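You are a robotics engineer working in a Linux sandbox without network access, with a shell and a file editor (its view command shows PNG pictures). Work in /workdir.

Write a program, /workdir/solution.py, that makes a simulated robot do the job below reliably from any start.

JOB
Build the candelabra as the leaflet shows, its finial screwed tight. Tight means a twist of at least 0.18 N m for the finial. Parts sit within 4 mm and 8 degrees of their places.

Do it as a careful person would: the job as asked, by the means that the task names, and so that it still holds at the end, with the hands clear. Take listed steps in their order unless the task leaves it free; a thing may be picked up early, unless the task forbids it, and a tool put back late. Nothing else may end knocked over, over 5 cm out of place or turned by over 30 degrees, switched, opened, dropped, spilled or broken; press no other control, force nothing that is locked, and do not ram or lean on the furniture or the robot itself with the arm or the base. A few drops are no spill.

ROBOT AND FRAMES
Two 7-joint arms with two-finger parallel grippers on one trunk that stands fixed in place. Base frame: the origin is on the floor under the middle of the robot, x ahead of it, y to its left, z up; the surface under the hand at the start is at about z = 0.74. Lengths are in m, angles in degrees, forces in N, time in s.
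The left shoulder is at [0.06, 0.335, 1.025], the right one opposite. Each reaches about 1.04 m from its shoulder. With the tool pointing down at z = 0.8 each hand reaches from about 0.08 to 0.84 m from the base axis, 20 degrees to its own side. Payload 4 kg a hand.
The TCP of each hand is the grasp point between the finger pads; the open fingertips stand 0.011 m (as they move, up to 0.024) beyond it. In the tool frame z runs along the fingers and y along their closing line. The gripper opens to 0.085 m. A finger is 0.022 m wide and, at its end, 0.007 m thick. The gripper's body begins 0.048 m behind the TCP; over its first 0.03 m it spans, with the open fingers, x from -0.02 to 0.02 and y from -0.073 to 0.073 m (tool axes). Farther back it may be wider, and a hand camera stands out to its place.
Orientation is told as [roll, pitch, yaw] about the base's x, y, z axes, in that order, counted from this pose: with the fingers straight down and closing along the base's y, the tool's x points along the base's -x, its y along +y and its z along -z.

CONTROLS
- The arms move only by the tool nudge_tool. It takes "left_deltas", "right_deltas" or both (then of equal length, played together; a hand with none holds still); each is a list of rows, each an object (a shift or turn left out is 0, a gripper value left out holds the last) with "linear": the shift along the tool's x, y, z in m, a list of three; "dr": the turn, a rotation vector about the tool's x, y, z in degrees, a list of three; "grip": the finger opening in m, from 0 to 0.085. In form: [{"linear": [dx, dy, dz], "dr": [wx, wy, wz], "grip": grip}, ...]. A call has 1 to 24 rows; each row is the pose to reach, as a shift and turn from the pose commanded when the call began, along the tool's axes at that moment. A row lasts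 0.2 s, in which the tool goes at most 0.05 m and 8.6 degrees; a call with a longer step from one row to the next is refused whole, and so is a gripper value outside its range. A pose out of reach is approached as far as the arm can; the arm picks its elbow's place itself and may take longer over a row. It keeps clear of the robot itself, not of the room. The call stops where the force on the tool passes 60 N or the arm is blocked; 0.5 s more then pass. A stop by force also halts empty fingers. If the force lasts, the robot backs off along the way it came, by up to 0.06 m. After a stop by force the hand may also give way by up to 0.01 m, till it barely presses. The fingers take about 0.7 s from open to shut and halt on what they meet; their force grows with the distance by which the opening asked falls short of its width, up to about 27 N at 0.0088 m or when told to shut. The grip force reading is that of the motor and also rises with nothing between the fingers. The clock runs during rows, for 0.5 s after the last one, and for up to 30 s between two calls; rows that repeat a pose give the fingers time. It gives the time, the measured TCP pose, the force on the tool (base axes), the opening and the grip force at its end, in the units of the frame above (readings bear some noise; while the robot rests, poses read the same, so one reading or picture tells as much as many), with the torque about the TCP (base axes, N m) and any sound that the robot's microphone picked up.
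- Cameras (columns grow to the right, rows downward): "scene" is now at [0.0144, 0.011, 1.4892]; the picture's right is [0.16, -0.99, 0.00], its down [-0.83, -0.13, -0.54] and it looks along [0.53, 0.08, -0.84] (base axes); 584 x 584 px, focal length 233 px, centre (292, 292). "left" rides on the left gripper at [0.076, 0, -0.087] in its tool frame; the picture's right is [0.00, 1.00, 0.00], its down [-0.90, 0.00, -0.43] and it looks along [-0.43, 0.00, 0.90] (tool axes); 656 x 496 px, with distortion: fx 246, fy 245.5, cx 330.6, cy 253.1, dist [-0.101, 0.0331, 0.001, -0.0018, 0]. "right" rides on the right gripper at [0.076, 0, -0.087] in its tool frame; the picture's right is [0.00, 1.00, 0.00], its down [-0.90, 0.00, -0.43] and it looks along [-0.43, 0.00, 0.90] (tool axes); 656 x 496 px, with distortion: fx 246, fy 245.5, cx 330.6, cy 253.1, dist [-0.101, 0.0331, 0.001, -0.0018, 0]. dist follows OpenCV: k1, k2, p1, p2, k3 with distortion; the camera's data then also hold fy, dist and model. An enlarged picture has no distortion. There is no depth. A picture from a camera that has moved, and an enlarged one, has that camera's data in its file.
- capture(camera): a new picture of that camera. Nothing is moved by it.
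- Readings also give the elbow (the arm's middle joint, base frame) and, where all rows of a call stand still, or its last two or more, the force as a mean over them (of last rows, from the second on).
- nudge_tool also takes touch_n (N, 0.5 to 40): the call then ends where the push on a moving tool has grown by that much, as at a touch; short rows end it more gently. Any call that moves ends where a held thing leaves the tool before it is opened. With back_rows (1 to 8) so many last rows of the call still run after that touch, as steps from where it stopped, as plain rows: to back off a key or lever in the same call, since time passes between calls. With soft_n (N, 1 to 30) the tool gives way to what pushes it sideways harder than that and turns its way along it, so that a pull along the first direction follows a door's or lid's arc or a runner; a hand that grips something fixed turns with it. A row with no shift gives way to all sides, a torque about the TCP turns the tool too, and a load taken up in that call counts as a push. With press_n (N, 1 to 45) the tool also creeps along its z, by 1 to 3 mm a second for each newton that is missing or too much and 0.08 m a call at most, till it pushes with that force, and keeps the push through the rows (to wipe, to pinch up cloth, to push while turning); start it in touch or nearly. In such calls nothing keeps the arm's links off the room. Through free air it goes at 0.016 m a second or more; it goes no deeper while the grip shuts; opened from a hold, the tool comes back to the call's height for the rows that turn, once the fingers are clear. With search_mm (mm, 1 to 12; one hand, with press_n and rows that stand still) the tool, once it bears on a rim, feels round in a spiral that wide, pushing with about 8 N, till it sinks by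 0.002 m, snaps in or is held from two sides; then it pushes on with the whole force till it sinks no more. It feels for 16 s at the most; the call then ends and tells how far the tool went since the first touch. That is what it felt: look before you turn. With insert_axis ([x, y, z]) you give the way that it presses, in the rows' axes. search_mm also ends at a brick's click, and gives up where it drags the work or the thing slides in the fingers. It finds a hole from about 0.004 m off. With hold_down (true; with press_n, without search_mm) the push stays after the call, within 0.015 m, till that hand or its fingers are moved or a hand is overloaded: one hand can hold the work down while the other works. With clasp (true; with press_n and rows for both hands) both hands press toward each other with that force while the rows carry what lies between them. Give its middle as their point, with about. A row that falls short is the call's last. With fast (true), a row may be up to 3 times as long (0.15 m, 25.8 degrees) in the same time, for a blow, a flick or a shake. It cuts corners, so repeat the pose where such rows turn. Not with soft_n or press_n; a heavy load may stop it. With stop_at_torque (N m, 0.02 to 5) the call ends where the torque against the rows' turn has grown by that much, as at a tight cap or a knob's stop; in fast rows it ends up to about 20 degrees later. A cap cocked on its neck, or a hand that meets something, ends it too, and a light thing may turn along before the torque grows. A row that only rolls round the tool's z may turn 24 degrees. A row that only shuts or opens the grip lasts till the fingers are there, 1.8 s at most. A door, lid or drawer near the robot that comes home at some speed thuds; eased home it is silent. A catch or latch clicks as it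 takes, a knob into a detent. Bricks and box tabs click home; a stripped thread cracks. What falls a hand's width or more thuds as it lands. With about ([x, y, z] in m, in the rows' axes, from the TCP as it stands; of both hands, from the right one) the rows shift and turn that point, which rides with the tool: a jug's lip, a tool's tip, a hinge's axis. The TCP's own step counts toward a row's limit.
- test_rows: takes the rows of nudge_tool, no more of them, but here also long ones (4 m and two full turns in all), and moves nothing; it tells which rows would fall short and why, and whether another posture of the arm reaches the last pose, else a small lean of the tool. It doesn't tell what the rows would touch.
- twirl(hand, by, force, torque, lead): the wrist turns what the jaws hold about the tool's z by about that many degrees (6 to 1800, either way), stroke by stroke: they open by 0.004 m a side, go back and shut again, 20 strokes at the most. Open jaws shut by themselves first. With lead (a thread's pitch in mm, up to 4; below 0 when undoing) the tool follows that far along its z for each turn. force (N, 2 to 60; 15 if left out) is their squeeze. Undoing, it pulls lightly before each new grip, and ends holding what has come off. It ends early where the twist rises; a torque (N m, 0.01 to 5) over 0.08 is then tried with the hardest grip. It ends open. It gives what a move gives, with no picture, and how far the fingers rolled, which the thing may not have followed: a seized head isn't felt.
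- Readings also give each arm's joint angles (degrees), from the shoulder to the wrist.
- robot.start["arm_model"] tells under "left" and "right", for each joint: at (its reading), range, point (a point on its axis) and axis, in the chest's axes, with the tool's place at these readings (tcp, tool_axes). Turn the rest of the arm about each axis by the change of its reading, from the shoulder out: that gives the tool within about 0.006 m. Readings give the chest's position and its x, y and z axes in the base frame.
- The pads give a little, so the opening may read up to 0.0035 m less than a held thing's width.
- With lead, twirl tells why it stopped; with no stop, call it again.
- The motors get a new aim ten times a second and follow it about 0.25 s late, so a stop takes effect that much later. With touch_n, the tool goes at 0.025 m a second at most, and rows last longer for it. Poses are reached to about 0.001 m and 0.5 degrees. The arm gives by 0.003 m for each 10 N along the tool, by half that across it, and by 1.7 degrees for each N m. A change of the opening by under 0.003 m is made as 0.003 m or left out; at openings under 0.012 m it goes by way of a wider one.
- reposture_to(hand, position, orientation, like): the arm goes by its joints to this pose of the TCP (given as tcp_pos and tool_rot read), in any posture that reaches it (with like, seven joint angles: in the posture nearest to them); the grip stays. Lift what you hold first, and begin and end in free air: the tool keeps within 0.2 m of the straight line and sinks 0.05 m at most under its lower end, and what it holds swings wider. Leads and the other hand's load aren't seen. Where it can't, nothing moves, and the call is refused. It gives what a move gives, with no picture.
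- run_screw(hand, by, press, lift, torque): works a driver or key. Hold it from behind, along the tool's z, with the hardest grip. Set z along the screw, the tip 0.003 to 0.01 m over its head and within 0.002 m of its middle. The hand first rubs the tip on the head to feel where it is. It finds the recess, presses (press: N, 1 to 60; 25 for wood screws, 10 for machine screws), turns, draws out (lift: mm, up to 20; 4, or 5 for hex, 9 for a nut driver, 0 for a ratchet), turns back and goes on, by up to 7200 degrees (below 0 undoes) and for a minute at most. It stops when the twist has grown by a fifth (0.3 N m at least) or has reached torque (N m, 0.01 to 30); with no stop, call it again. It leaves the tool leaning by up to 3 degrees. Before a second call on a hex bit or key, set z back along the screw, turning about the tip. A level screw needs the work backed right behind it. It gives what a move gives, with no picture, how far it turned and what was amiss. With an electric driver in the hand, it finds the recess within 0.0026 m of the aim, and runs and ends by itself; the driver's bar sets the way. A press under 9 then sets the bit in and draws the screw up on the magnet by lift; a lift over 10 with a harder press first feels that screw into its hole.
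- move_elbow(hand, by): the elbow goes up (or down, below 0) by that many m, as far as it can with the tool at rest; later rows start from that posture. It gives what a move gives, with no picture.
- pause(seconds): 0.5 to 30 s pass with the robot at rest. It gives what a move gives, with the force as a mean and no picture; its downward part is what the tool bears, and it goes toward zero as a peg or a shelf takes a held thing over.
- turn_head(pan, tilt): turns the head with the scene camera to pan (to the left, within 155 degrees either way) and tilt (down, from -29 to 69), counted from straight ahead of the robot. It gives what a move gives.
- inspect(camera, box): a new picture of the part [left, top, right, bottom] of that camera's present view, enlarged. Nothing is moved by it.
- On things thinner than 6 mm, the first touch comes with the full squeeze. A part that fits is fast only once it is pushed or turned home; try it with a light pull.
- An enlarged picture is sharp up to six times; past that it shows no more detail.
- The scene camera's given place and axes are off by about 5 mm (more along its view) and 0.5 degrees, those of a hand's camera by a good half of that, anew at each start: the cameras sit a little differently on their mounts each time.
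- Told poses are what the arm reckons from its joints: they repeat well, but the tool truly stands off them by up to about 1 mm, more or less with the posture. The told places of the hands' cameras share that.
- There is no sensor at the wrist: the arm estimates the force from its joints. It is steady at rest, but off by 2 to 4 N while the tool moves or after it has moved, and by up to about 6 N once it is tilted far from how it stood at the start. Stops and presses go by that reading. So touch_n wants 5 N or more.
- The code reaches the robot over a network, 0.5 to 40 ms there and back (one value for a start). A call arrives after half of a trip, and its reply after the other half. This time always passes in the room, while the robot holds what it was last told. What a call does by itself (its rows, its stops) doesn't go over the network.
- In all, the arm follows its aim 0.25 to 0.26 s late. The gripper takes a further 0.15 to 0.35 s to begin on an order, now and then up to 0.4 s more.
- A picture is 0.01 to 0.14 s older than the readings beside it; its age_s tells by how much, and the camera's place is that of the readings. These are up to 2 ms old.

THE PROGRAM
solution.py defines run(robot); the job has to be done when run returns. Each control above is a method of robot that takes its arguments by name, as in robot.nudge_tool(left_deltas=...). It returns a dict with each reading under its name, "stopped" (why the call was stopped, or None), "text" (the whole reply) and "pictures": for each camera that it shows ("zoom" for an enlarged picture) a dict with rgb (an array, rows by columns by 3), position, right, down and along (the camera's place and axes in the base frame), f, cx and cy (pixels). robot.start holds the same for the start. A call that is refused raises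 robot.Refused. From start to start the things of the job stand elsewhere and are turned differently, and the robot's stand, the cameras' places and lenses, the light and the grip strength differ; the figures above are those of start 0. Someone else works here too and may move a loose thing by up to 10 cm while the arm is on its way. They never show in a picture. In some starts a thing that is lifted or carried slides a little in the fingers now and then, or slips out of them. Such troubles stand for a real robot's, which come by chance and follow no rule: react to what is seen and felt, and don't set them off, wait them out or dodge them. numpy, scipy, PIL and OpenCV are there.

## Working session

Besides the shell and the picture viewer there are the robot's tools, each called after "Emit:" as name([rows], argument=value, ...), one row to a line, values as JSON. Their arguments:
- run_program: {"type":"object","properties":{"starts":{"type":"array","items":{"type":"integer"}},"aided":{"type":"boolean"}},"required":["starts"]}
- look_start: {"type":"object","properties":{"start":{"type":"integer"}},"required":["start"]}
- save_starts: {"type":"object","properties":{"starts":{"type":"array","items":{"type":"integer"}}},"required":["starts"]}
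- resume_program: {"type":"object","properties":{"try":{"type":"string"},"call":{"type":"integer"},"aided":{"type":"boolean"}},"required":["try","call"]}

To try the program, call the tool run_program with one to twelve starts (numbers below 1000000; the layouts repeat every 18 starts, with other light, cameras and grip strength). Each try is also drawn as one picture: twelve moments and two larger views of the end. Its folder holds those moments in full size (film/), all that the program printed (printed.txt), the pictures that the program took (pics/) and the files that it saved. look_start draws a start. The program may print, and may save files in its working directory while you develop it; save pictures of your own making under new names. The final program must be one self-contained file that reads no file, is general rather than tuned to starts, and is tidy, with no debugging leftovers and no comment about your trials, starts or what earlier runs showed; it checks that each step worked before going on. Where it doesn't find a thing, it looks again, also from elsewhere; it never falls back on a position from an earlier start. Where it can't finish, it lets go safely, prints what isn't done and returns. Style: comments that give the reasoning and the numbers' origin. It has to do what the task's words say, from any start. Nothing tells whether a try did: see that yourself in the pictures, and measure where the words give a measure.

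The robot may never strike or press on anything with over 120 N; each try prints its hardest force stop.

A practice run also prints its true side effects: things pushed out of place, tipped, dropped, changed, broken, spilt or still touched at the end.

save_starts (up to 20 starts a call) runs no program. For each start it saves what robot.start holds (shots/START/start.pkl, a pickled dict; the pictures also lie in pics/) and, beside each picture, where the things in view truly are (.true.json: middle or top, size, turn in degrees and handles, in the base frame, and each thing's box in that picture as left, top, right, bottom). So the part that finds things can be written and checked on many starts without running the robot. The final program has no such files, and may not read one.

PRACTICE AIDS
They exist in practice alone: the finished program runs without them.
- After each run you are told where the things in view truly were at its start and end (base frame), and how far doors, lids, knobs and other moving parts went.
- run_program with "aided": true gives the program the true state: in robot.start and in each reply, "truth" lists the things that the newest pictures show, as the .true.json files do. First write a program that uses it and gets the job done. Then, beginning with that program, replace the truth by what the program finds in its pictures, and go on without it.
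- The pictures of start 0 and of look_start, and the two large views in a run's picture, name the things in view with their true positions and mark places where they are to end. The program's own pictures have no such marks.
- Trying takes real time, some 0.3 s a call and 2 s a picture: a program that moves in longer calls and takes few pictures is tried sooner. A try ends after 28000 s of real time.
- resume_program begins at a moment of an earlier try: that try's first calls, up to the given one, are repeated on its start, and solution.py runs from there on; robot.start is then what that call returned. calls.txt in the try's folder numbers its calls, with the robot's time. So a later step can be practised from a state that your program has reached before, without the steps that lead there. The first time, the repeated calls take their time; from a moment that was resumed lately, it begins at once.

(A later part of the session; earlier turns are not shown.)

```bash
cd /workdir; cat dev/src/10_geometry.py dev/src/20_shapes.py dev/src/25_gripper.py
```

```text
import contextlib
import copy
import heapq
import itertools

import cv2
import numpy as np
from scipy.spatial import ConvexHull, cKDTree
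from scipy.spatial.transform import Rotation

MM = 0.001
TABLE = 0.74                      # height of the table top, from the task
X, Y, Z = np.eye(3)
DOWN = np.diag([-1.0, 1.0, -1.0])  # the tool's axes at roll = pitch = yaw = 0


# ---------------------------------------------------------------- poses (4 x 4 matrices)

def unit(v):
    v = np.asarray(v, float)
    return v / (np.linalg.norm(v, axis=-1, keepdims=True) + 1e-12)


def pose(position=(0, 0, 0), axes=np.eye(3)):
    T = np.eye(4)
    T[:3, :3], T[:3, 3] = axes, position
    return T


def rot(axis, degrees):
    return cv2.Rodrigues(unit(axis) * np.radians(degrees))[0]


def turn(axis, degrees, about=(0, 0, 0)):
    R = rot(axis, degrees)
    return pose(about - R @ about, R)


def inverse(T):
    return pose(-T[:3, :3].T @ T[:3, 3], T[:3, :3].T)


def apply(T, points):
    return np.asarray(points) @ T[:3, :3].T + T[:3, 3]


def shifted(T, by):
    return pose(T[:3, 3] + by, T[:3, :3])


def rotation_vector(R):
    """In degrees."""
    return Rotation.from_matrix(R[:3, :3]).as_rotvec(degrees=True)


def angle(a, b):
    return np.degrees(np.arccos(np.clip(unit(a) @ unit(b), -1, 1)))


def swing(a, b):
    """The least rotation that takes direction a to direction b."""
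    axis = np.cross(a, b)
    return rot(axis if np.linalg.norm(axis) > 1e-9 else np.cross(a, [0.6, 0.48, 0.64]), angle(a, b))


def heading(v):
    return np.degrees(np.arctan2(v[1], v[0]))


def along(degrees):
    return rot(Z, degrees) @ X


def nudged(T, x, frame):
    """T shifted by x[:3] and turned by x[3:] (radians) along and about the axes of a frame."""
    step = pose(x[:3], cv2.Rodrigues(np.asarray(x[3:6], float))[0])
    return frame @ step @ inverse(frame) @ T


def spread(mm, degrees):
    """Six standard deviations for nudged()."""
    return np.r_[np.broadcast_to(mm, 3) * MM, np.radians(np.broadcast_to(degrees, 3))]


def thinned(points, spacing):
    _, keep = np.unique(np.round(points / spacing).astype(int), axis=0, return_index=True)
    return points[keep]


# ---------------------------------------------------------------- shapes of the things

def lathe(profile, sides=48, at=(0, 0, 0)):
    """Rings of (radius, height), listed with the material to their left."""
    a = np.arange(sides) * 2 * np.pi / sides
    return np.array([np.c_[r * np.cos(a), r * np.sin(a), np.full(sides, z)] for r, z in profile]) + at


def prism(profile, at=(0, 0, 0)):
    """Rectangular rings of (half length, half width, height)."""
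    return np.array([[(a, b, z), (-a, b, z), (-a, -b, z), (a, -b, z)] for a, b, z in profile]) + at


def block(length, width, bottom, top, at=(0, 0, 0)):
    a, b = length / 2, width / 2
    return prism([(0, 0, bottom), (a, b, bottom), (a, b, top), (0, 0, top)], at)


def tube(path, radius, sides=24):
    """A round bar along a path of (x, z)."""
    centre = np.array([(x, 0, z) for x, z in path], float)
    legs = unit(np.diff(centre, axis=0))
    across = np.cross(Y, unit(np.r_[legs[:1], legs] + np.r_[legs, legs[-1:]]))
    a = np.arange(sides)[:, None] * 2 * np.pi / sides
    return np.array([c + radius * (np.cos(a) * u + np.sin(a) * Y) for c, u in zip(centre, across)])


class Shape:
    """A surface made of stacks of rings (mm), kept as short pieces of edge and as points.

    An edge shows in a picture where one of its two faces turns away from the camera, or where
    they meet in a crease. `unseen` stacks, such as clear glass, count for collisions alone.
    """

    def __init__(self, name, stuff, stacks, unseen=(), pitch=1.2, crease=42):
        self.name, self.stuff, self.pitch = name, stuff, pitch * MM
        stacks = [np.asarray(s, float) * MM for s in stacks]
        edges = np.concatenate([self._edges(s) for s in stacks])
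        start, run, left, right = edges.transpose(1, 0, 2)
        length = np.linalg.norm(run, axis=1)
        pieces = np.ceil(length / self.pitch - 1e-6).astype(int)
        owner = np.repeat(np.arange(len(pieces)), pieces)
        share = (np.arange(len(owner)) - np.repeat(np.cumsum(pieces) - pieces, pieces) + 0.5) / pieces[owner]
        self.points = start[owner] + share[:, None] * run[owner]
        self.tangents, self.lengths = unit(run)[owner], length[owner] / pieces[owner]
        self.left, self.right = left[owner], right[owner]
        self.crease = np.sum(self.left * self.right, axis=1) < np.cos(np.radians(crease))
        self.skin = np.concatenate([self._skin(s) for s in stacks])
        hull = np.concatenate([self.skin] + [self._skin(np.asarray(s, float) * MM) for s in unseen])
        self.cloud = thinned(hull, 2.5 * self.pitch)
        self.centre = (hull.min(0) + hull.max(0)) / 2
        self.radius = np.linalg.norm(hull - self.centre, axis=1).max()
        self.rims = {}

    @staticmethod
    def _edges(V):
        """Start, run and the two face normals of each edge of a stack."""
        W = np.roll(V, -1, axis=1)
        N = unit(np.cross(W[1:] - V[:-1], V[1:] - W[:-1]))
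        round_ = np.stack([V, W - V, np.r_[N[:1], N], np.r_[N, N[-1:]]], axis=2)
        upward = np.stack([V[:-1], V[1:] - V[:-1], np.roll(N, 1, axis=1), N], axis=2)
        return np.r_[round_.reshape(-1, 4, 3), upward.reshape(-1, 4, 3)]

    def _skin(self, V):
        points = []
        for lower, upper in zip(V[:-1], V[1:]):
            for s in np.linspace(0, 1, 2 + int(np.linalg.norm(upper - lower, axis=1).max() / self.pitch)):
                ring = lower + s * (upper - lower)
                run = np.roll(ring, -1, axis=0) - ring
                count = 1 + int(np.linalg.norm(run, axis=1).max() / self.pitch)
                points += [ring + run * k / count for k in range(count)]
        return thinned(np.concatenate(points), 0.7 * self.pitch)


def socket(quarter):
    mouth = prism([(6.4, 5.3, 26), (6.1, 5, 26), (5.2, 4.1, 25), (5.2, 4.1, 20)], (20.6, 0, 0))
    return mouth @ rot(Z, 90 * quarter).T


# All sizes are in mm, measured on enlarged pictures of the parts. Each part's origin is the
# middle of its underside (for an arm: of its peg), with z up as it is built in.
FOOT = Shape("foot", "brass", [
    lathe([(0, 0), (70, 0), (70, 6.9), (50.4, 17), (50.4, 17.7), (30, 26), (11, 40), (11, 50), (17.1, 55.2),
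           (17.1, 59.7), (4, 59.7)], 72),
    lathe([(4, 59.7), (4, 147), (3, 148), (0, 148)], 24)], pitch=1.6)
BALL = Shape("ball", "glass", [
    lathe([(4.4, 1.5), (5.9, 0), (14, 0), (14, 4), (21, 12), (25, 21), (25, 29), (21, 38), (14, 46), (14, 50),
           (5.9, 50), (4.4, 48.5), (4.4, 47)], 12)], crease=15)
HUB = Shape("hub", "brass", [
    lathe([(0, 0), (23, 0), (29.7, 6), (29.7, 26), (4.4, 26), (4.4, 20)], 72), *map(socket, range(4))])
FINIAL = Shape("finial", "brass", [
    lathe([(4.4, 4), (4.4, 1.3), (5.7, 0), (10.5, 0), (10.5, 16), (9.5, 16)]),
    lathe([(10.5, 16), (7.5, 20.2), (13, 28.3), (13, 42.5), (1.7, 60), (0, 60)], 8)], crease=25)
ARM = Shape("arm", "brass", [
    block(9.9, 7.7, 0, 20.6), block(12, 12, 20.6, 31.5),
    tube([(1.5, 30), (9.7, 42), (18.8, 45.3), (27.9, 44.8), (40.3, 33.7), (50.9, 15), (66.2, 6.1), (82.6, 10.5),
          (90.5, 22.7), (91, 29)], 4.8),
    lathe([(5, 27.2), (18, 33.7), (18, 35.8), (13.4, 35.8), (13.4, 59.3), (12.7, 60), (11.3, 60), (10.3, 59),
           (10.3, 45)], at=(91, 0, 0))])
DISH = Shape("dish", "gilt", [lathe([(26.5, 17), (26.5, 15.3), (29.7, 15.3), (29.7, 17), (26.5, 17)], 72)],
             [lathe([(14, 0), (20, 0), (29.5, 8), (29.5, 15)])])
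CANDLE = Shape("candle", "wax", [
    lathe([(0, 0), (9, 0), (10, 1), (10, 100), (2.2, 103.7), (5, 112), (0.8, 128), (0, 128)], 36)])

# The things that are no part of the candelabra, and must stay where they are.
RACK = Shape("rack", "wood", [block(240, 140, 0, 4), block(240, 32, 4, 26, (0, 44.6, 0)),
                              block(240, 15.5, 4, 9, (0, -23.4, 0))], pitch=3)
BLOCK = Shape("block", "wood", [block(230, 44, 0, 31)], pitch=2.5)
LEAFLET = Shape("leaflet", "gilt", [block(3, 424, 0, 302) @ rot(Y, 30).T],
                [np.array([[(a, 212, z), (b, 212, z), (b, -212, z), (a, -212, z)] for a, b, z in
                           ((220, 0, 0), (155, 150, 262))])], pitch=4)

ROUND = range(0, 360, 15)
for S, rests, unrest, choices, marks in [
        (FOOT, [(Z, [0])], spread((5, 5, 0.3), 0.1), 1, [(0, 0, 0)]),
        (BALL, [(Z, [0, 10, 20])], spread((4, 4, 0.5), (0.3, 0.3, 8)), 3, [(0, 0, 0)]),
        (HUB, [(Z, range(0, 90, 15))], spread((4, 4, 0.5), (0.3, 0.3, 10)), 3, [(30, 0, 0)]),
        (FINIAL, [(Z, [0]), (rot(Z, 22.5) @ X, ROUND)], spread((4, 4, 0.5), (5, 5, 10)), 6, [(0, 0, 0), (0, 0, 60)]),
        (ARM, [(rot(X, lean) @ Z, ROUND) for lean in (0, -22, 22, -85, 85)], spread(4, 10), 10, [(0, 0, 0), (91, 0, 60)]),
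        (DISH, [(Z, [0])], spread((4, 4, 0.5), 0.3), 2, [(0, 0, 0)]),
        (CANDLE, [(Z, [0]), (X, ROUND)], spread(4, (1, 1, 5)), 4, [(0, 0, 0), (0, 0, 128)]),
        (RACK, [(Z, range(0, 360, 12))], spread((5, 5, 0.5), (0.1, 0.1, 3)), 4, [(100, 0, 0)]),
        (BLOCK, [(Z, range(0, 180, 10))], spread((5, 5, 0.5), (0.1, 0.1, 3)), 2, [(100, 0, 0)]),
        (LEAFLET, [(Z, range(-60, 61, 10))], spread((8, 8, 0.5), (0.1, 0.1, 3)), 1, [(0, 100, 0), (0, -100, 0)])]:
    S.rests, S.unrest, S.choices, S.marks = rests, unrest, choices, np.array(marks) * MM
    S.upright, S.least, S.good = Z, 0.15, 0.6
ARM.upright = rot(Y, -2.3) @ Z
BALL.least, BALL.good = 0.1, 0.5


# ---------------------------------------------------------------- the gripper's shape

FULL = 0.085                           # the widest opening
CAMERA = np.array([0.076, 0, -0.087])  # the hand camera's place in the tool frame


def fingertip(opening):
    """How far the tips stand beyond the TCP. They swing on 57 mm links: 11 mm open, 24 mm shut."""
    return np.sqrt(0.05715 ** 2 - (opening / 2 - 0.005) ** 2) - 0.0328


def finger_boxes(opening):
    """Boxes (low corner, high corner; tool frame) round the pads, their links and the palm."""
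    y, tip = opening / 2, fingertip(opening)
    side = [((-0.011, y, tip - 0.038), (0.011, y + 0.0075, tip)),
            ((-0.009, y + 0.007, tip - 0.038), (0.009, y + 0.015, tip - 0.006)),
            ((-0.020, y - 0.001, tip - 0.052), (0.020, y + 0.034, tip - 0.036)),
            ((-0.020, 0.75 * y, -0.048), (0.020, y / 2 + 0.054, tip - 0.052))]
    boxes = side + [((a, -e, c), (d, -b, f)) for (a, b, c), (d, e, f) in side]
    return np.array(boxes + [((-0.02, -0.073, -0.1), (0.02, 0.073, -0.048))])


def hand_boxes(opening):
    """The same with the camera, the fittings and the wrist, as the other hand's camera sees them."""
    rest = np.array([((38, -16, -128), (99, 16, -83)), ((-57, -20, -121), (-29, 20, -82)),
                     ((-38, -38, -240), (38, 38, -100)), ((30, -56, -166), (79, 56, -140)),
                     ((-50, -50, -355), (50, 50, -240))]) * MM
    return np.r_[finger_boxes(opening), rest]


def gap(boxes, T, points, most=0.03):
    """How far boxes at a pose stay from points, up to `most`; below 0 if they hold any."""
    local = apply(inverse(T), points)
    local = local[np.all((local > boxes[:, 0].min(0) - most) & (local < boxes[:, 1].max(0) + most), axis=1)]
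    for low, high in boxes:
        most = np.maximum(low - local, local - high).max(1).min(initial=most)
    return most


def headroom(boxes, T):
    """How far boxes at a pose stay above the table."""
    return np.minimum(boxes[:, 0] * T[2, :3], boxes[:, 1] * T[2, :3]).sum(1).min() + T[2, 3] - TABLE
```

```bash
cd /workdir; cat dev/src/30_vision.py dev/src/40_search.py
```

```text
# ---------------------------------------------------------------- fitting shapes to pictures

def step(value, at, width):
    return np.clip((value - at) / width + 0.5, 0, 1)


def disc(radius):
    size = 2 * max(1, int(round(radius))) + 1
    return cv2.getStructuringElement(cv2.MORPH_ELLIPSE, (size, size))


def sample(image, pixels):
    pixels = np.asarray(pixels, np.float32)
    return cv2.remap(image, pixels[..., 0], pixels[..., 1], cv2.INTER_LINEAR, borderMode=cv2.BORDER_REPLICATE)


def camera_pose(picture):
    axes = np.array([picture[k] for k in ("right", "down", "along")]).T
    return pose(picture["position"], Rotation.from_matrix(axes).as_matrix())


class View:
    """An enlarged picture with its camera's pose T, and the boxes of a hand at `tool` that stand in its way."""

    def __init__(self, picture, correction, tool=None, boxes=()):
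        self.told = camera_pose(picture)
        self.T = self.told @ correction
        self.f = picture["f"]
        self.centre = np.array([picture["cx"], picture["cy"]]) - 0.5  # pixel middles lie at +0.5
        self.rgb = cv2.GaussianBlur(picture["rgb"].astype(np.float32), (0, 0), 0.8)
        self.level = cv2.GaussianBlur(self.rgb, (0, 0), 3) + 8
        self.size = np.array(self.rgb.shape[1::-1])
        self.tool, self.boxes = tool, boxes

    def project(self, seen):
        """Pixels of points given in the camera's frame."""
        return self.f * seen[..., :2] / np.maximum(seen[..., 2:], 0.01) + self.centre

    def on_plane(self, pixels, height):
        """Where the rays through pixels meet a level plane."""
        flat = (np.asarray(pixels) - self.centre) / self.f
        rays = flat @ self.T[:3, :2].T + self.T[:3, 2]
        return self.T[:3, 3] + rays * (height - self.T[2, 3]) / np.minimum(rays[..., 2:], -0.1)

    def shows(self, seen, margin=3):
        """Which points (camera frame) lie in the picture and not behind the hand."""
        pixels = self.project(seen)
        inside = np.all((pixels > margin) & (pixels < self.size - 1 - margin), axis=-1)
        if self.tool is not None:
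            mount = inverse(self.tool) @ self.T
            rays = seen @ mount[:3, :3].T + 1e-9
            for low, high in self.boxes:
                a, b = (low - mount[:3, 3]) / rays, (high - mount[:3, 3]) / rays
                enter, leave = np.minimum(a, b).max(-1), np.maximum(a, b).min(-1)
                inside &= ~((enter < leave) & (enter < 0.99) & (leave > 0))
        return inside

    def edge_strength(self, pixels, normals, offsets):
        """How strongly (0 to 1) the colour changes across lines, at offsets along their normals."""
        tangents = normals[:, ::-1] * (1, -1)
        grid = pixels[:, None] + offsets[:, None] * normals[:, None]
        ahead, behind = (sum(sample(self.rgb, grid + side * normals[:, None] + t * tangents[:, None])
                             for t in (-1.5, 0, 1.5)) for side in (1, -1))
        change = (ahead - behind) / 3 / sample(self.level, grid)
        red, green, blue = change.transpose(2, 0, 1)
        # Hue counts double: shadows and gleams change the brightness but hardly the hue.
        size = np.sqrt((red - green) ** 2 + (green - blue) ** 2 + (0.5 * change.mean(-1)) ** 2)
        return size / (size + 0.08)


def contour(shape, T, others=None):
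    """The edge pieces that show of a shape at T (camera frame), with their outward directions.

    Returns their indices, the unit directions in the picture, and which lie on the outline.
    """
    sight = unit(shape.points - inverse(T)[:3, 3])
    a, b = np.sum(shape.left * sight, axis=1) < 0, np.sum(shape.right * sight, axis=1) < 0
    index = np.flatnonzero((a != b) | (shape.crease & a))
    seen = apply(T, shape.points[index])
    seen[:, 2] = np.maximum(seen[:, 2], 0.01)
    flat = seen[:, :2] / seen[:, 2:]

    def in_picture(direction):
        direction = direction @ T[:3, :3].T
        return direction[:, :2] - flat * direction[:, 2:]

    run = in_picture(shape.tangents[index])
    normals = unit(run[:, ::-1] * (1, -1))
    normals *= np.sign(np.sum(normals * in_picture(shape.left[index] + shape.right[index]), axis=1))[:, None]

    # A coarse depth picture of the skin tells which pieces are hidden.
    cell = 1.3 * shape.pitch / seen[:, 2].min()
    corner = flat.min(0) - 4 * cell
    size = ((flat.max(0) - corner) / cell).astype(int) + 5

    def depths(points):
        points = points[points[:, 2] > 0.01]
        cells = np.floor((points[:, :2] / points[:, 2:] - corner) / cell).astype(int)
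        keep = np.all((cells >= 0) & (cells < size), axis=1)
        depth = np.full(size[0] * size[1], 9.0)
        np.minimum.at(depth, cells[keep] @ (size[1], 1), points[keep, 2])
        return depth.reshape(size)

    own = depths(apply(T, shape.skin))
    here = tuple(((flat - corner) / cell).astype(int).T)
    beside = tuple(((flat - corner) / cell + 1.6 * normals).astype(int).T)
    keep = cv2.dilate(own, np.ones((3, 3)))[here] > seen[:, 2] - 1.5 * shape.pitch
    keep &= np.linalg.norm(run, axis=1) > 0.3  # an edge seen end-on has no direction
    if others is not None and len(others):
        # The nearer a thing stands to the camera, the wider apart its points fall.
        spacing = 1 + int(np.clip(1.8 * MM / np.percentile(others[:, 2], 2) / cell, 1, 5))
        keep &= cv2.erode(depths(others), np.ones((spacing, spacing)))[here] > seen[:, 2] - 3 * MM
    outline = (a != b)[index] & (own[beside] > 8)
    return index[keep], normals[keep], outline[keep]


def match(shape, view, T, others, window):
    """Pair the edges of a shape at T (camera frame) with the picture's edges within a window (m)."""
    index, normals, _ = contour(shape, T, others)
    seen = apply(T, shape.points[index])
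    keep = view.shows(seen)
    index, normals, seen = index[keep], normals[keep], seen[keep]
    if len(index) < 8:
        return None
    pixels = view.project(seen)
    reach = max(window * view.f / np.median(seen[:, 2]), 2.0)
    stride = 0.5 if reach < 6 else 1.0
    offsets = np.arange(-np.ceil(reach / stride), np.ceil(reach / stride) + 1) * stride
    strength = view.edge_strength(pixels, normals, offsets)
    before, middle, after = strength[:, :-2], strength[:, 1:-1], strength[:, 2:]
    peak = (middle >= before) & (middle > after)
    # Below 0.2 a peak is the camera's grain.
    merit = peak * np.maximum(middle - 0.2, 0) * np.exp(-0.5 * (offsets[1:-1] / (0.6 * reach)) ** 2)
    best = np.arange(len(index)), merit.argmax(1)
    bend = np.minimum(before[best] - 2 * middle[best] + after[best], -1e-6)
    offset = offsets[1:-1][best[1]] + stride * np.clip(0.5 * (before[best] - after[best]) / bend, -0.5, 0.5)
    trust = np.minimum(merit[best] / 0.2, 1)
    return dict(index=index, normals=normals, goal=pixels + offset[:, None] * normals, trust=trust,
                metres=seen[:, 2] / view.f, offset=offset, reach=reach)


def fit(shape, views, place, sigma, x=None, others=None, windows=(5, 3.5, 2.5, 1.5, 1, 0.6, 0.6)):
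    """Find the parameters x at which a shape's edges lie on those of the pictures.

    place(x) gives the shape's pose in each view's camera frame; sigma is how far x may be from
    zero. Returns x and the share of the visible edges that found a partner close by.
    """
    x = np.zeros(len(sigma)) if x is None else np.array(x, float)
    others = others or [None] * len(views)
    for window in windows:
        pairs = [match(shape, v, T, o, window * MM) for v, T, o in zip(views, place(x), others)]
        found = [m for m in pairs if m]
        if not found:
            return x, 0.0

        def misfit(x):
            return np.concatenate([
                np.sum((v.project(apply(T, shape.points[m["index"]])) - m["goal"]) * m["normals"], axis=1) * m["metres"]
                for v, T, m in zip(views, place(x), pairs) if m])

        lengths = np.concatenate([shape.lengths[m["index"]] for m in found])
        trust = np.concatenate([m["trust"] for m in found])
        scale = np.concatenate([0.3 * m["reach"] * m["metres"] for m in found])
        error = misfit(x)
        slope = np.array([misfit(x + d) - error for d in np.diag(sigma) * 0.01]).T * 100
        move = np.zeros(len(x))
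        for _ in range(4):
            # Every 5 mm of edge counts as one measurement; far partners count for little.
            weight = trust * lengths / (5 * MM) / (scale ** 2 + (error + slope @ move) ** 2)
            move = -np.linalg.solve(slope.T * weight @ slope + np.eye(len(x)), slope.T * weight @ error + x / sigma)
        x += move * sigma
    close = np.exp(-0.5 * ((error + slope @ move) / scale) ** 2)
    return x, float(lengths @ (trust * close) / lengths.sum())


def fit_often(shape, views, place, sigma, others, tries, enough):
    """Like fit(). If the fit from zero isn't good enough, up to `tries` more are started round it."""
    x, quality = fit(shape, views, place, sigma, None, others)
    random = np.random.default_rng(0)
    for _ in range(tries):
        if quality >= enough:
            break
        start = random.normal(size=len(sigma)) * sigma
        x, quality = max((x, quality), fit(shape, views, place, sigma, start, others), key=lambda f: f[1])
    return x, quality


def fit_pose(shape, views, guess, sigma, others=None, tries=0, enough=1.0):
    """The pose of a shape near a guess, and the quality of the fit (0 to 1).

    sigma applies along and about level axes through the shape's middle; `others` are points that may hide it.
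    """
    frame, cameras = pose(apply(guess, shape.centre)), [inverse(v.T) for v in views]
    hiders = None if others is None else [apply(C, others) for C in cameras]
    x, quality = fit_often(shape, views, lambda x: [C @ nudged(guess, x, frame) for C in cameras], sigma, hiders, tries, enough)
    return nudged(guess, x, frame), quality


# ---------------------------------------------------------------- searching pictures for things

BLACK = 14  # sRGB's offset of 0.055: with it added, a change of exposure is one factor on all values


def mosaic(tiles):
    """One picture from equally enlarged parts of one view, their exposures evened out."""
    corners = -np.array([(t["cy"], t["cx"]) for t in tiles])
    origin = corners.min(0)
    corners = np.round(corners - origin).astype(int)
    height, width = tiles[0]["rgb"].shape[:2]
    whole = np.zeros((*(corners.max(0) + (height, width)), 3), np.float32)
    for tile, (top, left) in zip(tiles, corners):
        part, new = whole[top:top + height, left:left + width], tile["rgb"].astype(np.float32) + BLACK
        shared = (part[..., 0] > 0) & (new[..., 0] < 240)
        part[:] = new * (np.median(part[shared, 0] / new[shared, 0]) if shared.any() else 1)
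    return dict(tiles[0], rgb=np.maximum(whole - BLACK, 0), cy=-origin[0], cx=-origin[1])


def colour_maps(view):
    """How much (0 to 1) each pixel looks like each stuff.

    Logarithms of colour ratios, counted from those of the red table, depend neither on the light
    nor on the camera's cast. As (yellow, pale): table (0, 0), wood (0.35, 0.3), white (0.1, 0.5),
    brass (0.52 and more, 0.35), and brass that mirrors the table (0.45, -0.35).
    """
    red, green, blue = np.log(view.rgb + BLACK).transpose(2, 0, 1)
    yellow, pale = green - blue, green - red
    table = (abs(yellow) < 0.2) & (abs(pale + 0.55) < 0.22)
    if table.mean() < 0.02:
        table = pale <= np.percentile(pale, 2)
    yellow, pale, light = (c - np.median(c[table]) for c in (yellow, pale, green))
    white = step(pale, 0.38, 0.1) * step(-yellow, -0.28, 0.1) * step(light, 0.3, 0.2)
    brass = np.max([step(yellow + pale, 0.77, 0.1) * step(yellow, 0.25, 0.1), step(yellow, 0.48, 0.1),
                    step(yellow - 1.2 * pale, 0.3, 0.15) * step(yellow, 0.16, 0.1)], axis=0)
    wood = step(yellow, 0.23, 0.1) * (1 - brass) * (1 - white)
    solid = np.maximum(step(yellow, 0.19, 0.18), white)
    # Cut glass hardly tints the table behind it, but its facets break it up into specks. So do
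    # the edges of all opaque things, which are therefore left out.
    fine = 1.5 * MM * view.f / (view.T[2, 3] - TABLE)
    specks = cv2.GaussianBlur(sum(abs(c - cv2.GaussianBlur(c, (0, 0), fine)) for c in (light, pale)), (0, 0), fine)
    opaque = np.maximum(cv2.morphologyEx(step(pale, 0.35, 0.1), cv2.MORPH_OPEN, disc(2 * fine)),
                        cv2.morphologyEx(step(yellow, 0.2, 0.1), cv2.MORPH_OPEN, disc(fine / 2)))
    glass = step(specks - np.median(specks[table]), 0.02, 0.04) * (1 - cv2.dilate(opaque, disc(3 * fine)))
    # Next to their block the candles take on its tint, up to (0.23, 0.31).
    wax = np.maximum(white, step(pale - yellow, 0.09, 0.1) * step(pale, 0.27, 0.08) * step(light, 0.2, 0.2))
    maps = dict(brass=np.maximum(brass, white * step(light, 0.7, 0.3)), gilt=solid, wax=wax, wood=wood,
                glass=glass, table=(1 - solid) * step(-pale, -0.2, 0.1))
    return {name: m.astype(np.float32) for name, m in maps.items()}


def resting(shape, up, yaw, xy=(0, 0)):
    """The pose of a shape that lies on the table with its middle over xy and its own direction `up` on top."""
    R = rot(Z, yaw) @ swing(up, Z)
    middle = R @ shape.centre
    return pose((xy[0] - middle[0], xy[1] - middle[1], TABLE - (shape.cloud @ R[2]).min()), R)


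class Finder:
    """Searches one view for things. What is found is struck out, so that it isn't taken for another."""

    def __init__(self, view, table=None):
        self.view, self.maps = view, colour_maps(view)
        self.known = np.zeros_like(self.maps["table"])
        self.seen_from = inverse(view.T)
        self.small, self.struck = {}, []
        if table is not None:  # the floor beyond its edges is as pale as wax
            points = view.on_plane(np.indices(self.known.shape)[::-1].transpose(1, 2, 0), TABLE)[..., :2]
            for *outward, offset in ConvexHull(table[:, 0]).equations:
                self.maps["wax"] *= points @ outward + offset < 0

    def copy(self):
        twin = copy.copy(self)
        twin.maps, twin.struck = copy.deepcopy(self.maps), list(self.struck)
        return twin

    def pixels(self, points):
        return self.view.project(apply(self.seen_from, points))

    def scale(self, point):
        """Pixels to the metre there."""
        return self.view.f / max(apply(self.seen_from, point)[2], 0.01)

    def table_outline(self):
        """The corners (x, y) of the largest stretch of bare table."""
        bare = cv2.morphologyEx((self.maps["table"] > 0.5).astype(np.uint8), cv2.MORPH_OPEN, disc(4))
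        border = max(cv2.findContours(bare, cv2.RETR_EXTERNAL, cv2.CHAIN_APPROX_SIMPLE)[0], key=cv2.contourArea)
        return cv2.convexHull(self.view.on_plane(border[:, 0], TABLE)[:, :2].astype(np.float32))

    def stencil(self, shape, T, shrink):
        """A shape's silhouette in the picture shrunk by a factor, and the place of its first pixel."""
        pixels = (self.pixels(apply(T, shape.skin)) + 0.5) / shrink - 0.5
        corner = np.floor(pixels.min(0)).astype(int) - 4
        fine = np.round((pixels - corner) * 2 + 0.5).astype(int)
        mask = np.zeros(2 * (fine.max(0)[::-1] // 2 + 5), np.float32)
        mask[fine[:, 1], fine[:, 0]] = 1
        mask = cv2.morphologyEx(mask, cv2.MORPH_CLOSE, np.ones((3, 3)))
        return cv2.resize(mask, None, fx=0.5, fy=0.5, interpolation=cv2.INTER_AREA), corner

    @staticmethod
    def weights(mask):
        """Positive inside a silhouette and negative just outside it; a perfect match sums to 1."""
        rim = mask - cv2.GaussianBlur(mask, (0, 0), 1.8)
        return 0.7 * rim / np.sum(rim * mask) + 0.3 * mask / np.sum(mask ** 2)

    def shrunk(self, shape, point):
        """The map of a shape's stuff at about 1.5 of its pitches to the pixel, and the factor it is shrunk by."""
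        shrink = max(1, int(round(1.5 * shape.pitch * self.scale(point))))
        if (shape.stuff, shrink) not in self.small:
            whole = self.maps[shape.stuff] * (1 - self.known)
            small = cv2.resize(whole, None, fx=1 / shrink, fy=1 / shrink, interpolation=cv2.INTER_AREA)
            self.small[shape.stuff, shrink] = small
        return self.small[shape.stuff, shrink], shrink

    def scores(self, shape, T, reach=0):
        """How well the colours agree with a shape at T and at shifts of up to `reach` small pixels."""
        small, shrink = self.shrunk(shape, apply(T, shape.centre))
        mask, corner = self.stencil(shape, T, shrink)
        shift = np.float32([[1, 0, reach - corner[0]], [0, 1, reach - corner[1]]])
        part = cv2.warpAffine(small, shift, tuple(np.array(mask.shape[::-1]) + 2 * reach), flags=cv2.INTER_NEAREST,
                              borderMode=cv2.BORDER_REPLICATE)
        return cv2.matchTemplate(part, self.weights(mask), cv2.TM_CCORR)

    def strike(self, shape, T):
        points = apply(T, shape.cloud)
        self.struck.append((shape, apply(T, shape.centre)))
        if not self.view.shows(apply(self.seen_from, points)).any():
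            return
        mask = np.zeros(self.known.shape, np.uint8)
        radius = int(np.ceil(2 * shape.pitch * self.scale(points.mean(0))))
        for u, v in np.round(np.clip(self.pixels(points), -9999, 9999)).astype(int):
            cv2.circle(mask, (int(u), int(v)), radius, 1, -1)
        if shape.stuff == "wood":  # parts may lie on it
            self.maps["wood"] *= 1 - mask
        else:
            self.known = np.maximum(self.known, mask)
        self.small = {}

    def slide(self, shape, T, metres):
        """Shift a pose over the table to where the colours agree best; returns (score, pose)."""
        middle = apply(T, shape.centre)
        shrink = self.shrunk(shape, middle)[1]
        reach = int(np.ceil(metres * self.scale(middle) / shrink))
        _, score, _, best = cv2.minMaxLoc(self.scores(shape, T, reach))
        there = self.view.on_plane(self.pixels(middle) + (np.array(best) - reach) * shrink, middle[2])
        return score, shifted(T, there - middle)

    def candidates(self, shape, table, number):
        """The best matches of a shape's resting poses, tried square by square of the table."""
        side = max(0.1, shape.radius)
        low, high = table.min((0, 1)), table.max((0, 1))
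        found = []
        for xy in itertools.product(*(np.arange(a + side / 2, b + side / 2, side) for a, b in zip(low, high))):
            point = np.r_[xy, TABLE + shape.centre[2]]
            if not self.view.shows(apply(self.seen_from, point), -0.5 * side * self.scale(point)):
                continue
            small, shrink = self.shrunk(shape, point)
            u, v = np.round(self.pixels(point) / shrink).astype(int)
            near = int((0.6 * side + 0.5 * shape.radius) * self.scale(point) / shrink)
            area = self.stencil(shape, resting(shape, Z, 0, xy), shrink)[0].sum()
            if small[max(v - near, 0):max(v + near, 0), max(u - near, 0):max(u + near, 0)].sum() > 0.2 * area:
                found += [self.slide(shape, resting(shape, up, yaw, xy), 0.6 * side)
                          for up, yaws in shape.rests for yaw in yaws]
        chosen = []
        for score, T in sorted(found, key=lambda f: -f[0]):
            marks = apply(T, shape.marks)
            if (score > 0.15 and len(chosen) < number
                    and all(cv2.pointPolygonTest(table, tuple(m[:2]), True) > -0.01 for m in marks)
                    and all(np.abs(marks - other).max() > 0.2 * shape.radius for _, other in chosen)):
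                chosen.append((T, marks))
        return [T for T, _ in chosen]

    def refine(self, shape, T):
        """Fit a rough pose, first by colour in the perspective of its own place, then by edges."""
        for degrees in (6, 3):
            turned = [turn(Z, d, apply(T, shape.centre)) @ T for d in (0, -degrees, degrees)]
            T = max((self.slide(shape, t, 0.2 * shape.radius) for t in turned), key=lambda f: f[0])[1]
        T, quality = fit_pose(shape, [self.view], T, shape.unrest)
        # One view hardly tells the distance, but nothing lies lower than the table.
        sight, sunk = self.view.T[:3, 3] - apply(T, shape.centre), TABLE - apply(T, shape.cloud)[:, 2].min()
        return shifted(T, sight * max(sunk, 0) / sight[2]), quality

    def merit(self, shape, T, quality):
        """How surely edges and colours together show a thing that hasn't been struck out yet."""
        middle = apply(T, shape.centre)
        if any(other is shape and np.linalg.norm(middle - there) < 0.3 * shape.radius for other, there in self.struck):
            return 0.0
        return quality * float(self.scores(shape, T, 1).max())

    def find(self, shape, count, table):
        """Up to `count` things of a shape as (pose, merit). Clear ones are struck out before dim ones are sought."""
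        found = []
        for least in (0.3, 0.2, shape.least):
            if len(found) == count:
                break
            fits = [self.refine(shape, T) for T in self.candidates(shape, table, 4 + shape.choices * (count - len(found)))]
            while fits and len(found) < count:
                merits = [self.merit(shape, *f) for f in fits]
                best = int(np.argmax(merits))
                if merits[best] < least:
                    break
                found.append((fits.pop(best)[0], merits[best]))
                self.strike(shape, found[-1][0])
        return found
```

```bash
cd /workdir; cat dev/src/50_hand.py
```

```text
# ---------------------------------------------------------------- moving a hand

class Trouble(Exception):
    """A step didn't go as planned; the state of the work has to be looked at anew."""


def between(A, B, share):
    turned = Rotation.from_rotvec(share * rotation_vector(A[:3, :3].T @ B[:3, :3]), degrees=True)
    return pose(A[:3, 3] + share * (B[:3, 3] - A[:3, 3]), A[:3, :3] @ turned.as_matrix())


def apart(A, B):
    """The distance and the angle between two poses."""
    return np.linalg.norm(A[:3, 3] - B[:3, 3]), np.linalg.norm(rotation_vector(A[:3, :3].T @ B[:3, :3]))


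def steps(path, metres, degrees):
    """Evenly spaced poses along a path, without its first one."""
    lengths = [max(np.divide(apart(A, B), (metres, degrees))) for A, B in zip(path, path[1:])]
    marks = np.r_[0, np.cumsum(lengths)]
    places = np.interp(np.linspace(0, marks[-1], max(2, 1 + int(np.ceil(marks[-1]))))[1:], marks, range(len(path)))
    legs = np.minimum(places.astype(int), len(path) - 2)
    return [between(path[i], path[i + 1], place - i) for i, place in zip(legs, places)]


def backed(T, distance):
    return shifted(T, -distance * T[:3, 2])


HOVER = 0.09  # from this far back along the tool the hand's camera sees a part past the fingers


class Hand:
    """One arm with its gripper and camera."""

    # The links, from the robot's arm model: upper arm, forearm, wrist to TCP.
    UPPER, FORE, WRIST = 0.4208, 0.3144, 0.3095
    NEAREST, FARTHEST = 0.27, 0.718  # shoulder to wrist, with the elbow bent by 140 and 25 degrees
    PARKED = [-68, 27, 0, 59, 0, 94, 0]  # the joints' angles at the parking pose

    def __init__(self, robot, readings, side):
        self.robot, self.readings, self.side = robot, readings, side
        self.sign = 1 if side == "left" else -1
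        self.shoulder = np.array([0.06, 0.335 * self.sign, 1.025])
        # High at its own side, the arm is out of the head camera's view of the table.
        self.park = self.compose(np.array([0.25, 0.8 * self.sign, 1.12]), -Z, 0)
        self.correction = np.eye(4)
        self.lens = robot.capture(camera=side)["pictures"][side]
        self.mount = inverse(self.tool) @ camera_pose(self.lens)
        self.held = self.hold = None  # the thing in the fingers and its pose in the tool frame
        self.grip = None              # the grip that it was taken with

    @property
    def tool(self):
        angles = Rotation.from_euler("xyz", self.readings[self.side + "_tool_rot"], degrees=True)
        return pose(self.readings[self.side + "_tcp_pos"], angles.as_matrix() @ DOWN)

    @property
    def opening(self):
        return float(np.clip(self.readings[self.side + "_gripper_width"], 0, FULL))

    @property
    def joints(self):
        return self.readings[self.side + "_joint angles"]

    def call(self, control, **arguments):
        try:
            reply = getattr(self.robot, control)(**arguments)
        except self.robot.Refused as refusal:
            raise Trouble(f"{control} was refused: {refusal}") from refusal
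        self.readings.update(reply)
        if self.held:
            self.held.T = self.tool @ self.hold
        return reply

    def nudge(self, rows, **options):
        """Returns why the robot stopped, if it did."""
        return self.call("nudge_tool", **{self.side + "_deltas": rows}, **options)["stopped"]

    def links(self, position, z):
        """Shoulder-to-wrist distance, elbow, wrist, and the elbow's outward direction, with the elbow up."""
        wrist = position - self.WRIST * z
        span = np.linalg.norm(wrist - self.shoulder, axis=-1, keepdims=True)
        out = (wrist - self.shoulder) / span
        lean = Z + 0.05 * self.sign * Y
        up = unit(lean - (out @ lean)[..., None] * out)
        ahead = np.minimum((span ** 2 + self.UPPER ** 2 - self.FORE ** 2) / (2 * span), self.UPPER)
        return span[..., 0], self.shoulder + ahead * out + np.sqrt(self.UPPER ** 2 - ahead ** 2) * up, wrist, up

    def roll(self, T):
        """The last joint's angle for tool poses: 0 with the camera on the side away from the elbow."""
        _, elbow, wrist, _ = self.links(T[..., :3, 3], T[..., :3, 2])
        forearm = np.einsum("...ij,...i->...j", T[..., :3, :3], wrist - elbow)
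        return np.degrees(np.arctan2(forearm[..., 1], forearm[..., 0]))

    def compose(self, position, z, roll):
        """The tool pose with this position, direction and last joint's angle."""
        _, elbow, wrist, _ = self.links(position, z)
        y = rot(z, -roll) @ unit(np.cross(z, wrist - elbow))
        return pose(position, np.c_[np.cross(y, z), y, z])

    def strain(self, T):
        """How awkward tool poses are for the arm: 0 is easy, infinite is out of its range."""
        z = T[..., :3, 2]
        span, elbow, wrist, up = self.links(T[..., :3, 3], z)
        forearm = unit(wrist - elbow)
        bend = np.degrees(np.arccos(np.clip(np.sum(forearm * z, axis=-1), -1, 1)))
        hinges = np.sum(unit(np.cross(up, forearm)) * unit(np.cross(forearm, z)), axis=-1)
        twist = np.degrees(np.arccos(np.clip(hinges, -1, 1)))
        tilt = np.degrees(np.arccos(np.clip(-z[..., 2], -1, 1)))
        stoop = np.degrees(np.arcsin(np.sum(unit(elbow - self.shoulder) * unit((wrist - self.shoulder) * (1, 1, 0)), axis=-1)))
        across = np.linalg.norm(wrist - self.shoulder * (1, -1, 1), axis=-1)
        # Each goes from 0 where it begins to matter to 1 at its limit. The joints end at 117 degrees
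        # (bend) and 175 (roll). A straight wrist is singular, and so is an upright upper arm. The
        # wrist needs room to draw back without meeting the trunk or the other shoulder.
        shares = np.clip([(span - 0.68) / (self.FARTHEST - 0.68), (0.33 - span) / (0.33 - self.NEAREST),
                          (bend - 95) / 16, (40 - bend) / 22, (twist - 55) / 35, (15 - stoop) / 25,
                          (abs(self.roll(T)) - 110) / 50, tilt / 63,
                          (0.24 - wrist[..., 0]) / 0.1, (0.36 - across) / 0.1], 0, None)
        return np.where(shares.max(0) < 1, np.sum(shares ** 2, axis=0), np.inf)

    def strain_about(self, T, heights=0.05):
        """The worst strain of tool poses, of those above them, and of those drawn back from them."""
        above, back = T.copy(), T.copy()
        above[..., 2, 3] += heights
        back[..., :3, 3] -= 0.05 * T[..., :3, 2]
        return np.max([self.strain(t) for t in (T, above, back)], axis=0)

    def hover(self, T):
        """The pose from which a grip is approached and to which it is left: as far back as the arm allows."""
        return next((backed(T, d) for d in (HOVER, 0.07) if np.isfinite(self.strain(backed(T, d)))), backed(T, 0.05))

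    def within_reach(self, position, z):
        """The position, drawn in toward the shoulder or pushed out from it if the arm needs that."""
        offset = position - self.WRIST * z - self.shoulder
        level = np.hypot(*offset[:2])
        limits = np.sqrt(np.maximum(np.array([self.NEAREST + 0.03, self.FARTHEST - 0.015]) ** 2 - offset[2] ** 2, 0.04))
        return position + (np.clip(level, *limits) - level) * unit(offset * (1, 1, 0))

    def route(self, A, B, height):
        """Poses from A to B by way of a height.

        The wrist goes round the shoulder, not past it, where the arm would flip over. The last
        joint turns evenly, so it stays off its stop.
        """
        ends = []
        for T in (A, B):
            offset = T[:3, 3] - self.WRIST * T[:3, 2] - self.shoulder
            ends.append(np.r_[np.hypot(*offset[:2]), heading(offset), max(T[2, 3], height), self.roll(T), T[:3, 2]])
        if apart(A, self.tool)[1] < 0.01:  # near half a turn, only the joint's reading tells which way it is wound
            ends[0][3] -= 360 * round((self.sign * self.joints[6] + ends[0][3]) / 360)
        path = [A]
        for level, bearing, top, roll, *z in np.linspace(*ends, 2 + int(max(abs(ends[1] - ends[0]) / (0.05, 6, 0.05, 15, *[0.15] * 3)))):
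            z = unit(z)
            position = np.r_[(self.shoulder + level * along(bearing) + self.WRIST * z)[:2], top]
            path.append(self.compose(self.within_reach(position, z), z, roll))
        return path + [B]

    def rows(self, poses):
        """The robot reads a row's turn literally, so past half a turn it has to go on counting."""
        start, turned, rows = inverse(self.tool), np.zeros(3), []
        for T in poses:
            least = rotation_vector(start @ T)
            turned = min((least + whole * unit(least) for whole in (0, -360, 360)), key=lambda v: np.linalg.norm(v - turned))
            rows.append({"linear": (start @ T)[:3, 3].tolist(), "dr": turned.tolist()})
        return rows

    def play(self, poses, grip=None, **options):
        """One row for each pose; returns why the robot stopped, if it did."""
        for first in range(0, len(poses), 21):  # 21 rows of 8 degrees stay under half a turn
            lead = steps([self.tool, poses[first]], 0.048, 8.4)
            rows = self.rows(lead[:4] + poses[first + 1:first + 21])
            if len(lead) > 4:
                return "the arm fell short of its way"
            if grip is not None:
                rows[0]["grip"] = float(grip)
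            if stopped := self.nudge(rows, **options):
                return stopped
        return None

    def move(self, path, pace=None, grip=None, **options):
        """Follow a path through free air, at so many metres a row or else with a row for each pose."""
        stopped = self.play(steps([self.tool, *path], pace, 8) if pace else path, grip, **options)
        distance, degrees = apart(self.tool, path[-1])
        # Rows count from the pose last commanded, which after a push may lie some mm off the measured one.
        if not stopped and distance < 0.015 and degrees < 8 and (distance > 3 * MM or degrees > 2):
            log("  correcting", np.round((self.tool - path[-1])[:3, 3] * 1e3, 1), round(degrees, 1))
            stopped = self.play([path[-1]], **options)
            distance, degrees = apart(self.tool, path[-1])
        if stopped or distance > 5 * MM or degrees > 3:
            log("  miss", np.round((self.tool - path[-1])[:3, 3] * 1e3, 1), round(degrees, 1), posture_text(self))
            raise Trouble(f"the {self.side} hand didn't arrive: {stopped or 'it fell short'}")

    def press(self, poses, direction, force):
        """Go through some poses while creeping on in a direction with a set force."""
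        return self.nudge(self.rows(poses), press_n=force, insert_axis=(direction @ self.tool[:3, :3]).tolist())

    def set_fingers(self, opening):
        self.nudge([{"grip": float(opening)}])

    def grips(self, width):
        """Whether the shut fingers stand at a part's width. The pads give, so they read up to 3.5 mm too little."""
        return -4.5 * MM < self.opening - width < 3 * MM

    def can_follow(self, path):
        """The robot's own word on a path from where the tool is."""
        metres, degrees = 0.1, 25
        while len(poses := steps([self.tool, *path], metres, degrees)) > 24:
            metres, degrees = 1.2 * metres, 1.2 * degrees
        try:
            reply = self.robot.test_rows(**{self.side + "_deltas": self.rows(poses)})
        except self.robot.Refused:
            return False
        if reply.get(self.side + " hand would fall short"): log("    why", self.side, len(poses), "(" + str(reply.get(self.side + " hand would fall short")).split("(", 1)[-1][:110].replace("(1 is at the shoulder)", ""))
        return not reply.get(self.side + " hand would fall short")

    def untangle(self):
        """The elbow drifts aside with every move, so it is raised again. A flipped or wound-up arm parks by its joints."""
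        def elbow_astray():
            return np.linalg.norm(self.readings[self.side + "_elbow"] - self.links(self.tool[:3, 3], self.tool[:3, 2])[1])

        if elbow_astray() > 0.07:
            log("  ELBOW", posture_text(self))
            self.call("move_elbow", hand=self.side, by=0.3)
            log("     to", posture_text(self))
        if elbow_astray() > 0.15 or np.any(np.abs(self.joints) > (130, 126, 120, 145, 130, 117, 174)):
            log("  UNTANGLE", posture_text(self))
            self.play(steps([self.tool, shifted(self.tool, Z * max(0.01, self.park[2, 3] - self.tool[2, 3]))], 0.03, 8))
            angles = Rotation.from_matrix(self.park[:3, :3] @ DOWN).as_euler("xyz", degrees=True)
            self.call("reposture_to", hand=self.side, position=self.park[:3, 3].tolist(), orientation=angles.tolist(),
                      like=self.PARKED)

    def look(self, points):
        """An enlarged picture that just holds some points."""
        self.call("pause", seconds=0.5)  # a picture is up to 0.14 s old, and the arm has only just come to rest
        seen = apply(inverse(self.tool @ self.mount @ self.correction), points)
        flat = np.clip(seen[:, :2] / np.maximum(seen[:, 2:], 0.02), -1.2, 1.2)
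        square = np.sum(flat ** 2, axis=1, keepdims=True)
        k1, k2 = self.lens["dist"][:2]
        pixels = self.lens["f"] * flat * (1 + k1 * square + k2 * square ** 2) + (self.lens["cx"], self.lens["cy"])
        size = np.array(self.lens["rgb"].shape[1::-1])
        low = np.clip(pixels.min(0) - 12, 0, size - 60)
        high = np.clip(pixels.max(0) + 12, low + 50, size - 1)
        picture = self.robot.inspect(camera=self.side, box=[int(v) for v in (*low, *high)])["pictures"]["zoom"]
        return View(picture, self.correction, self.tool, finger_boxes(self.opening))
```

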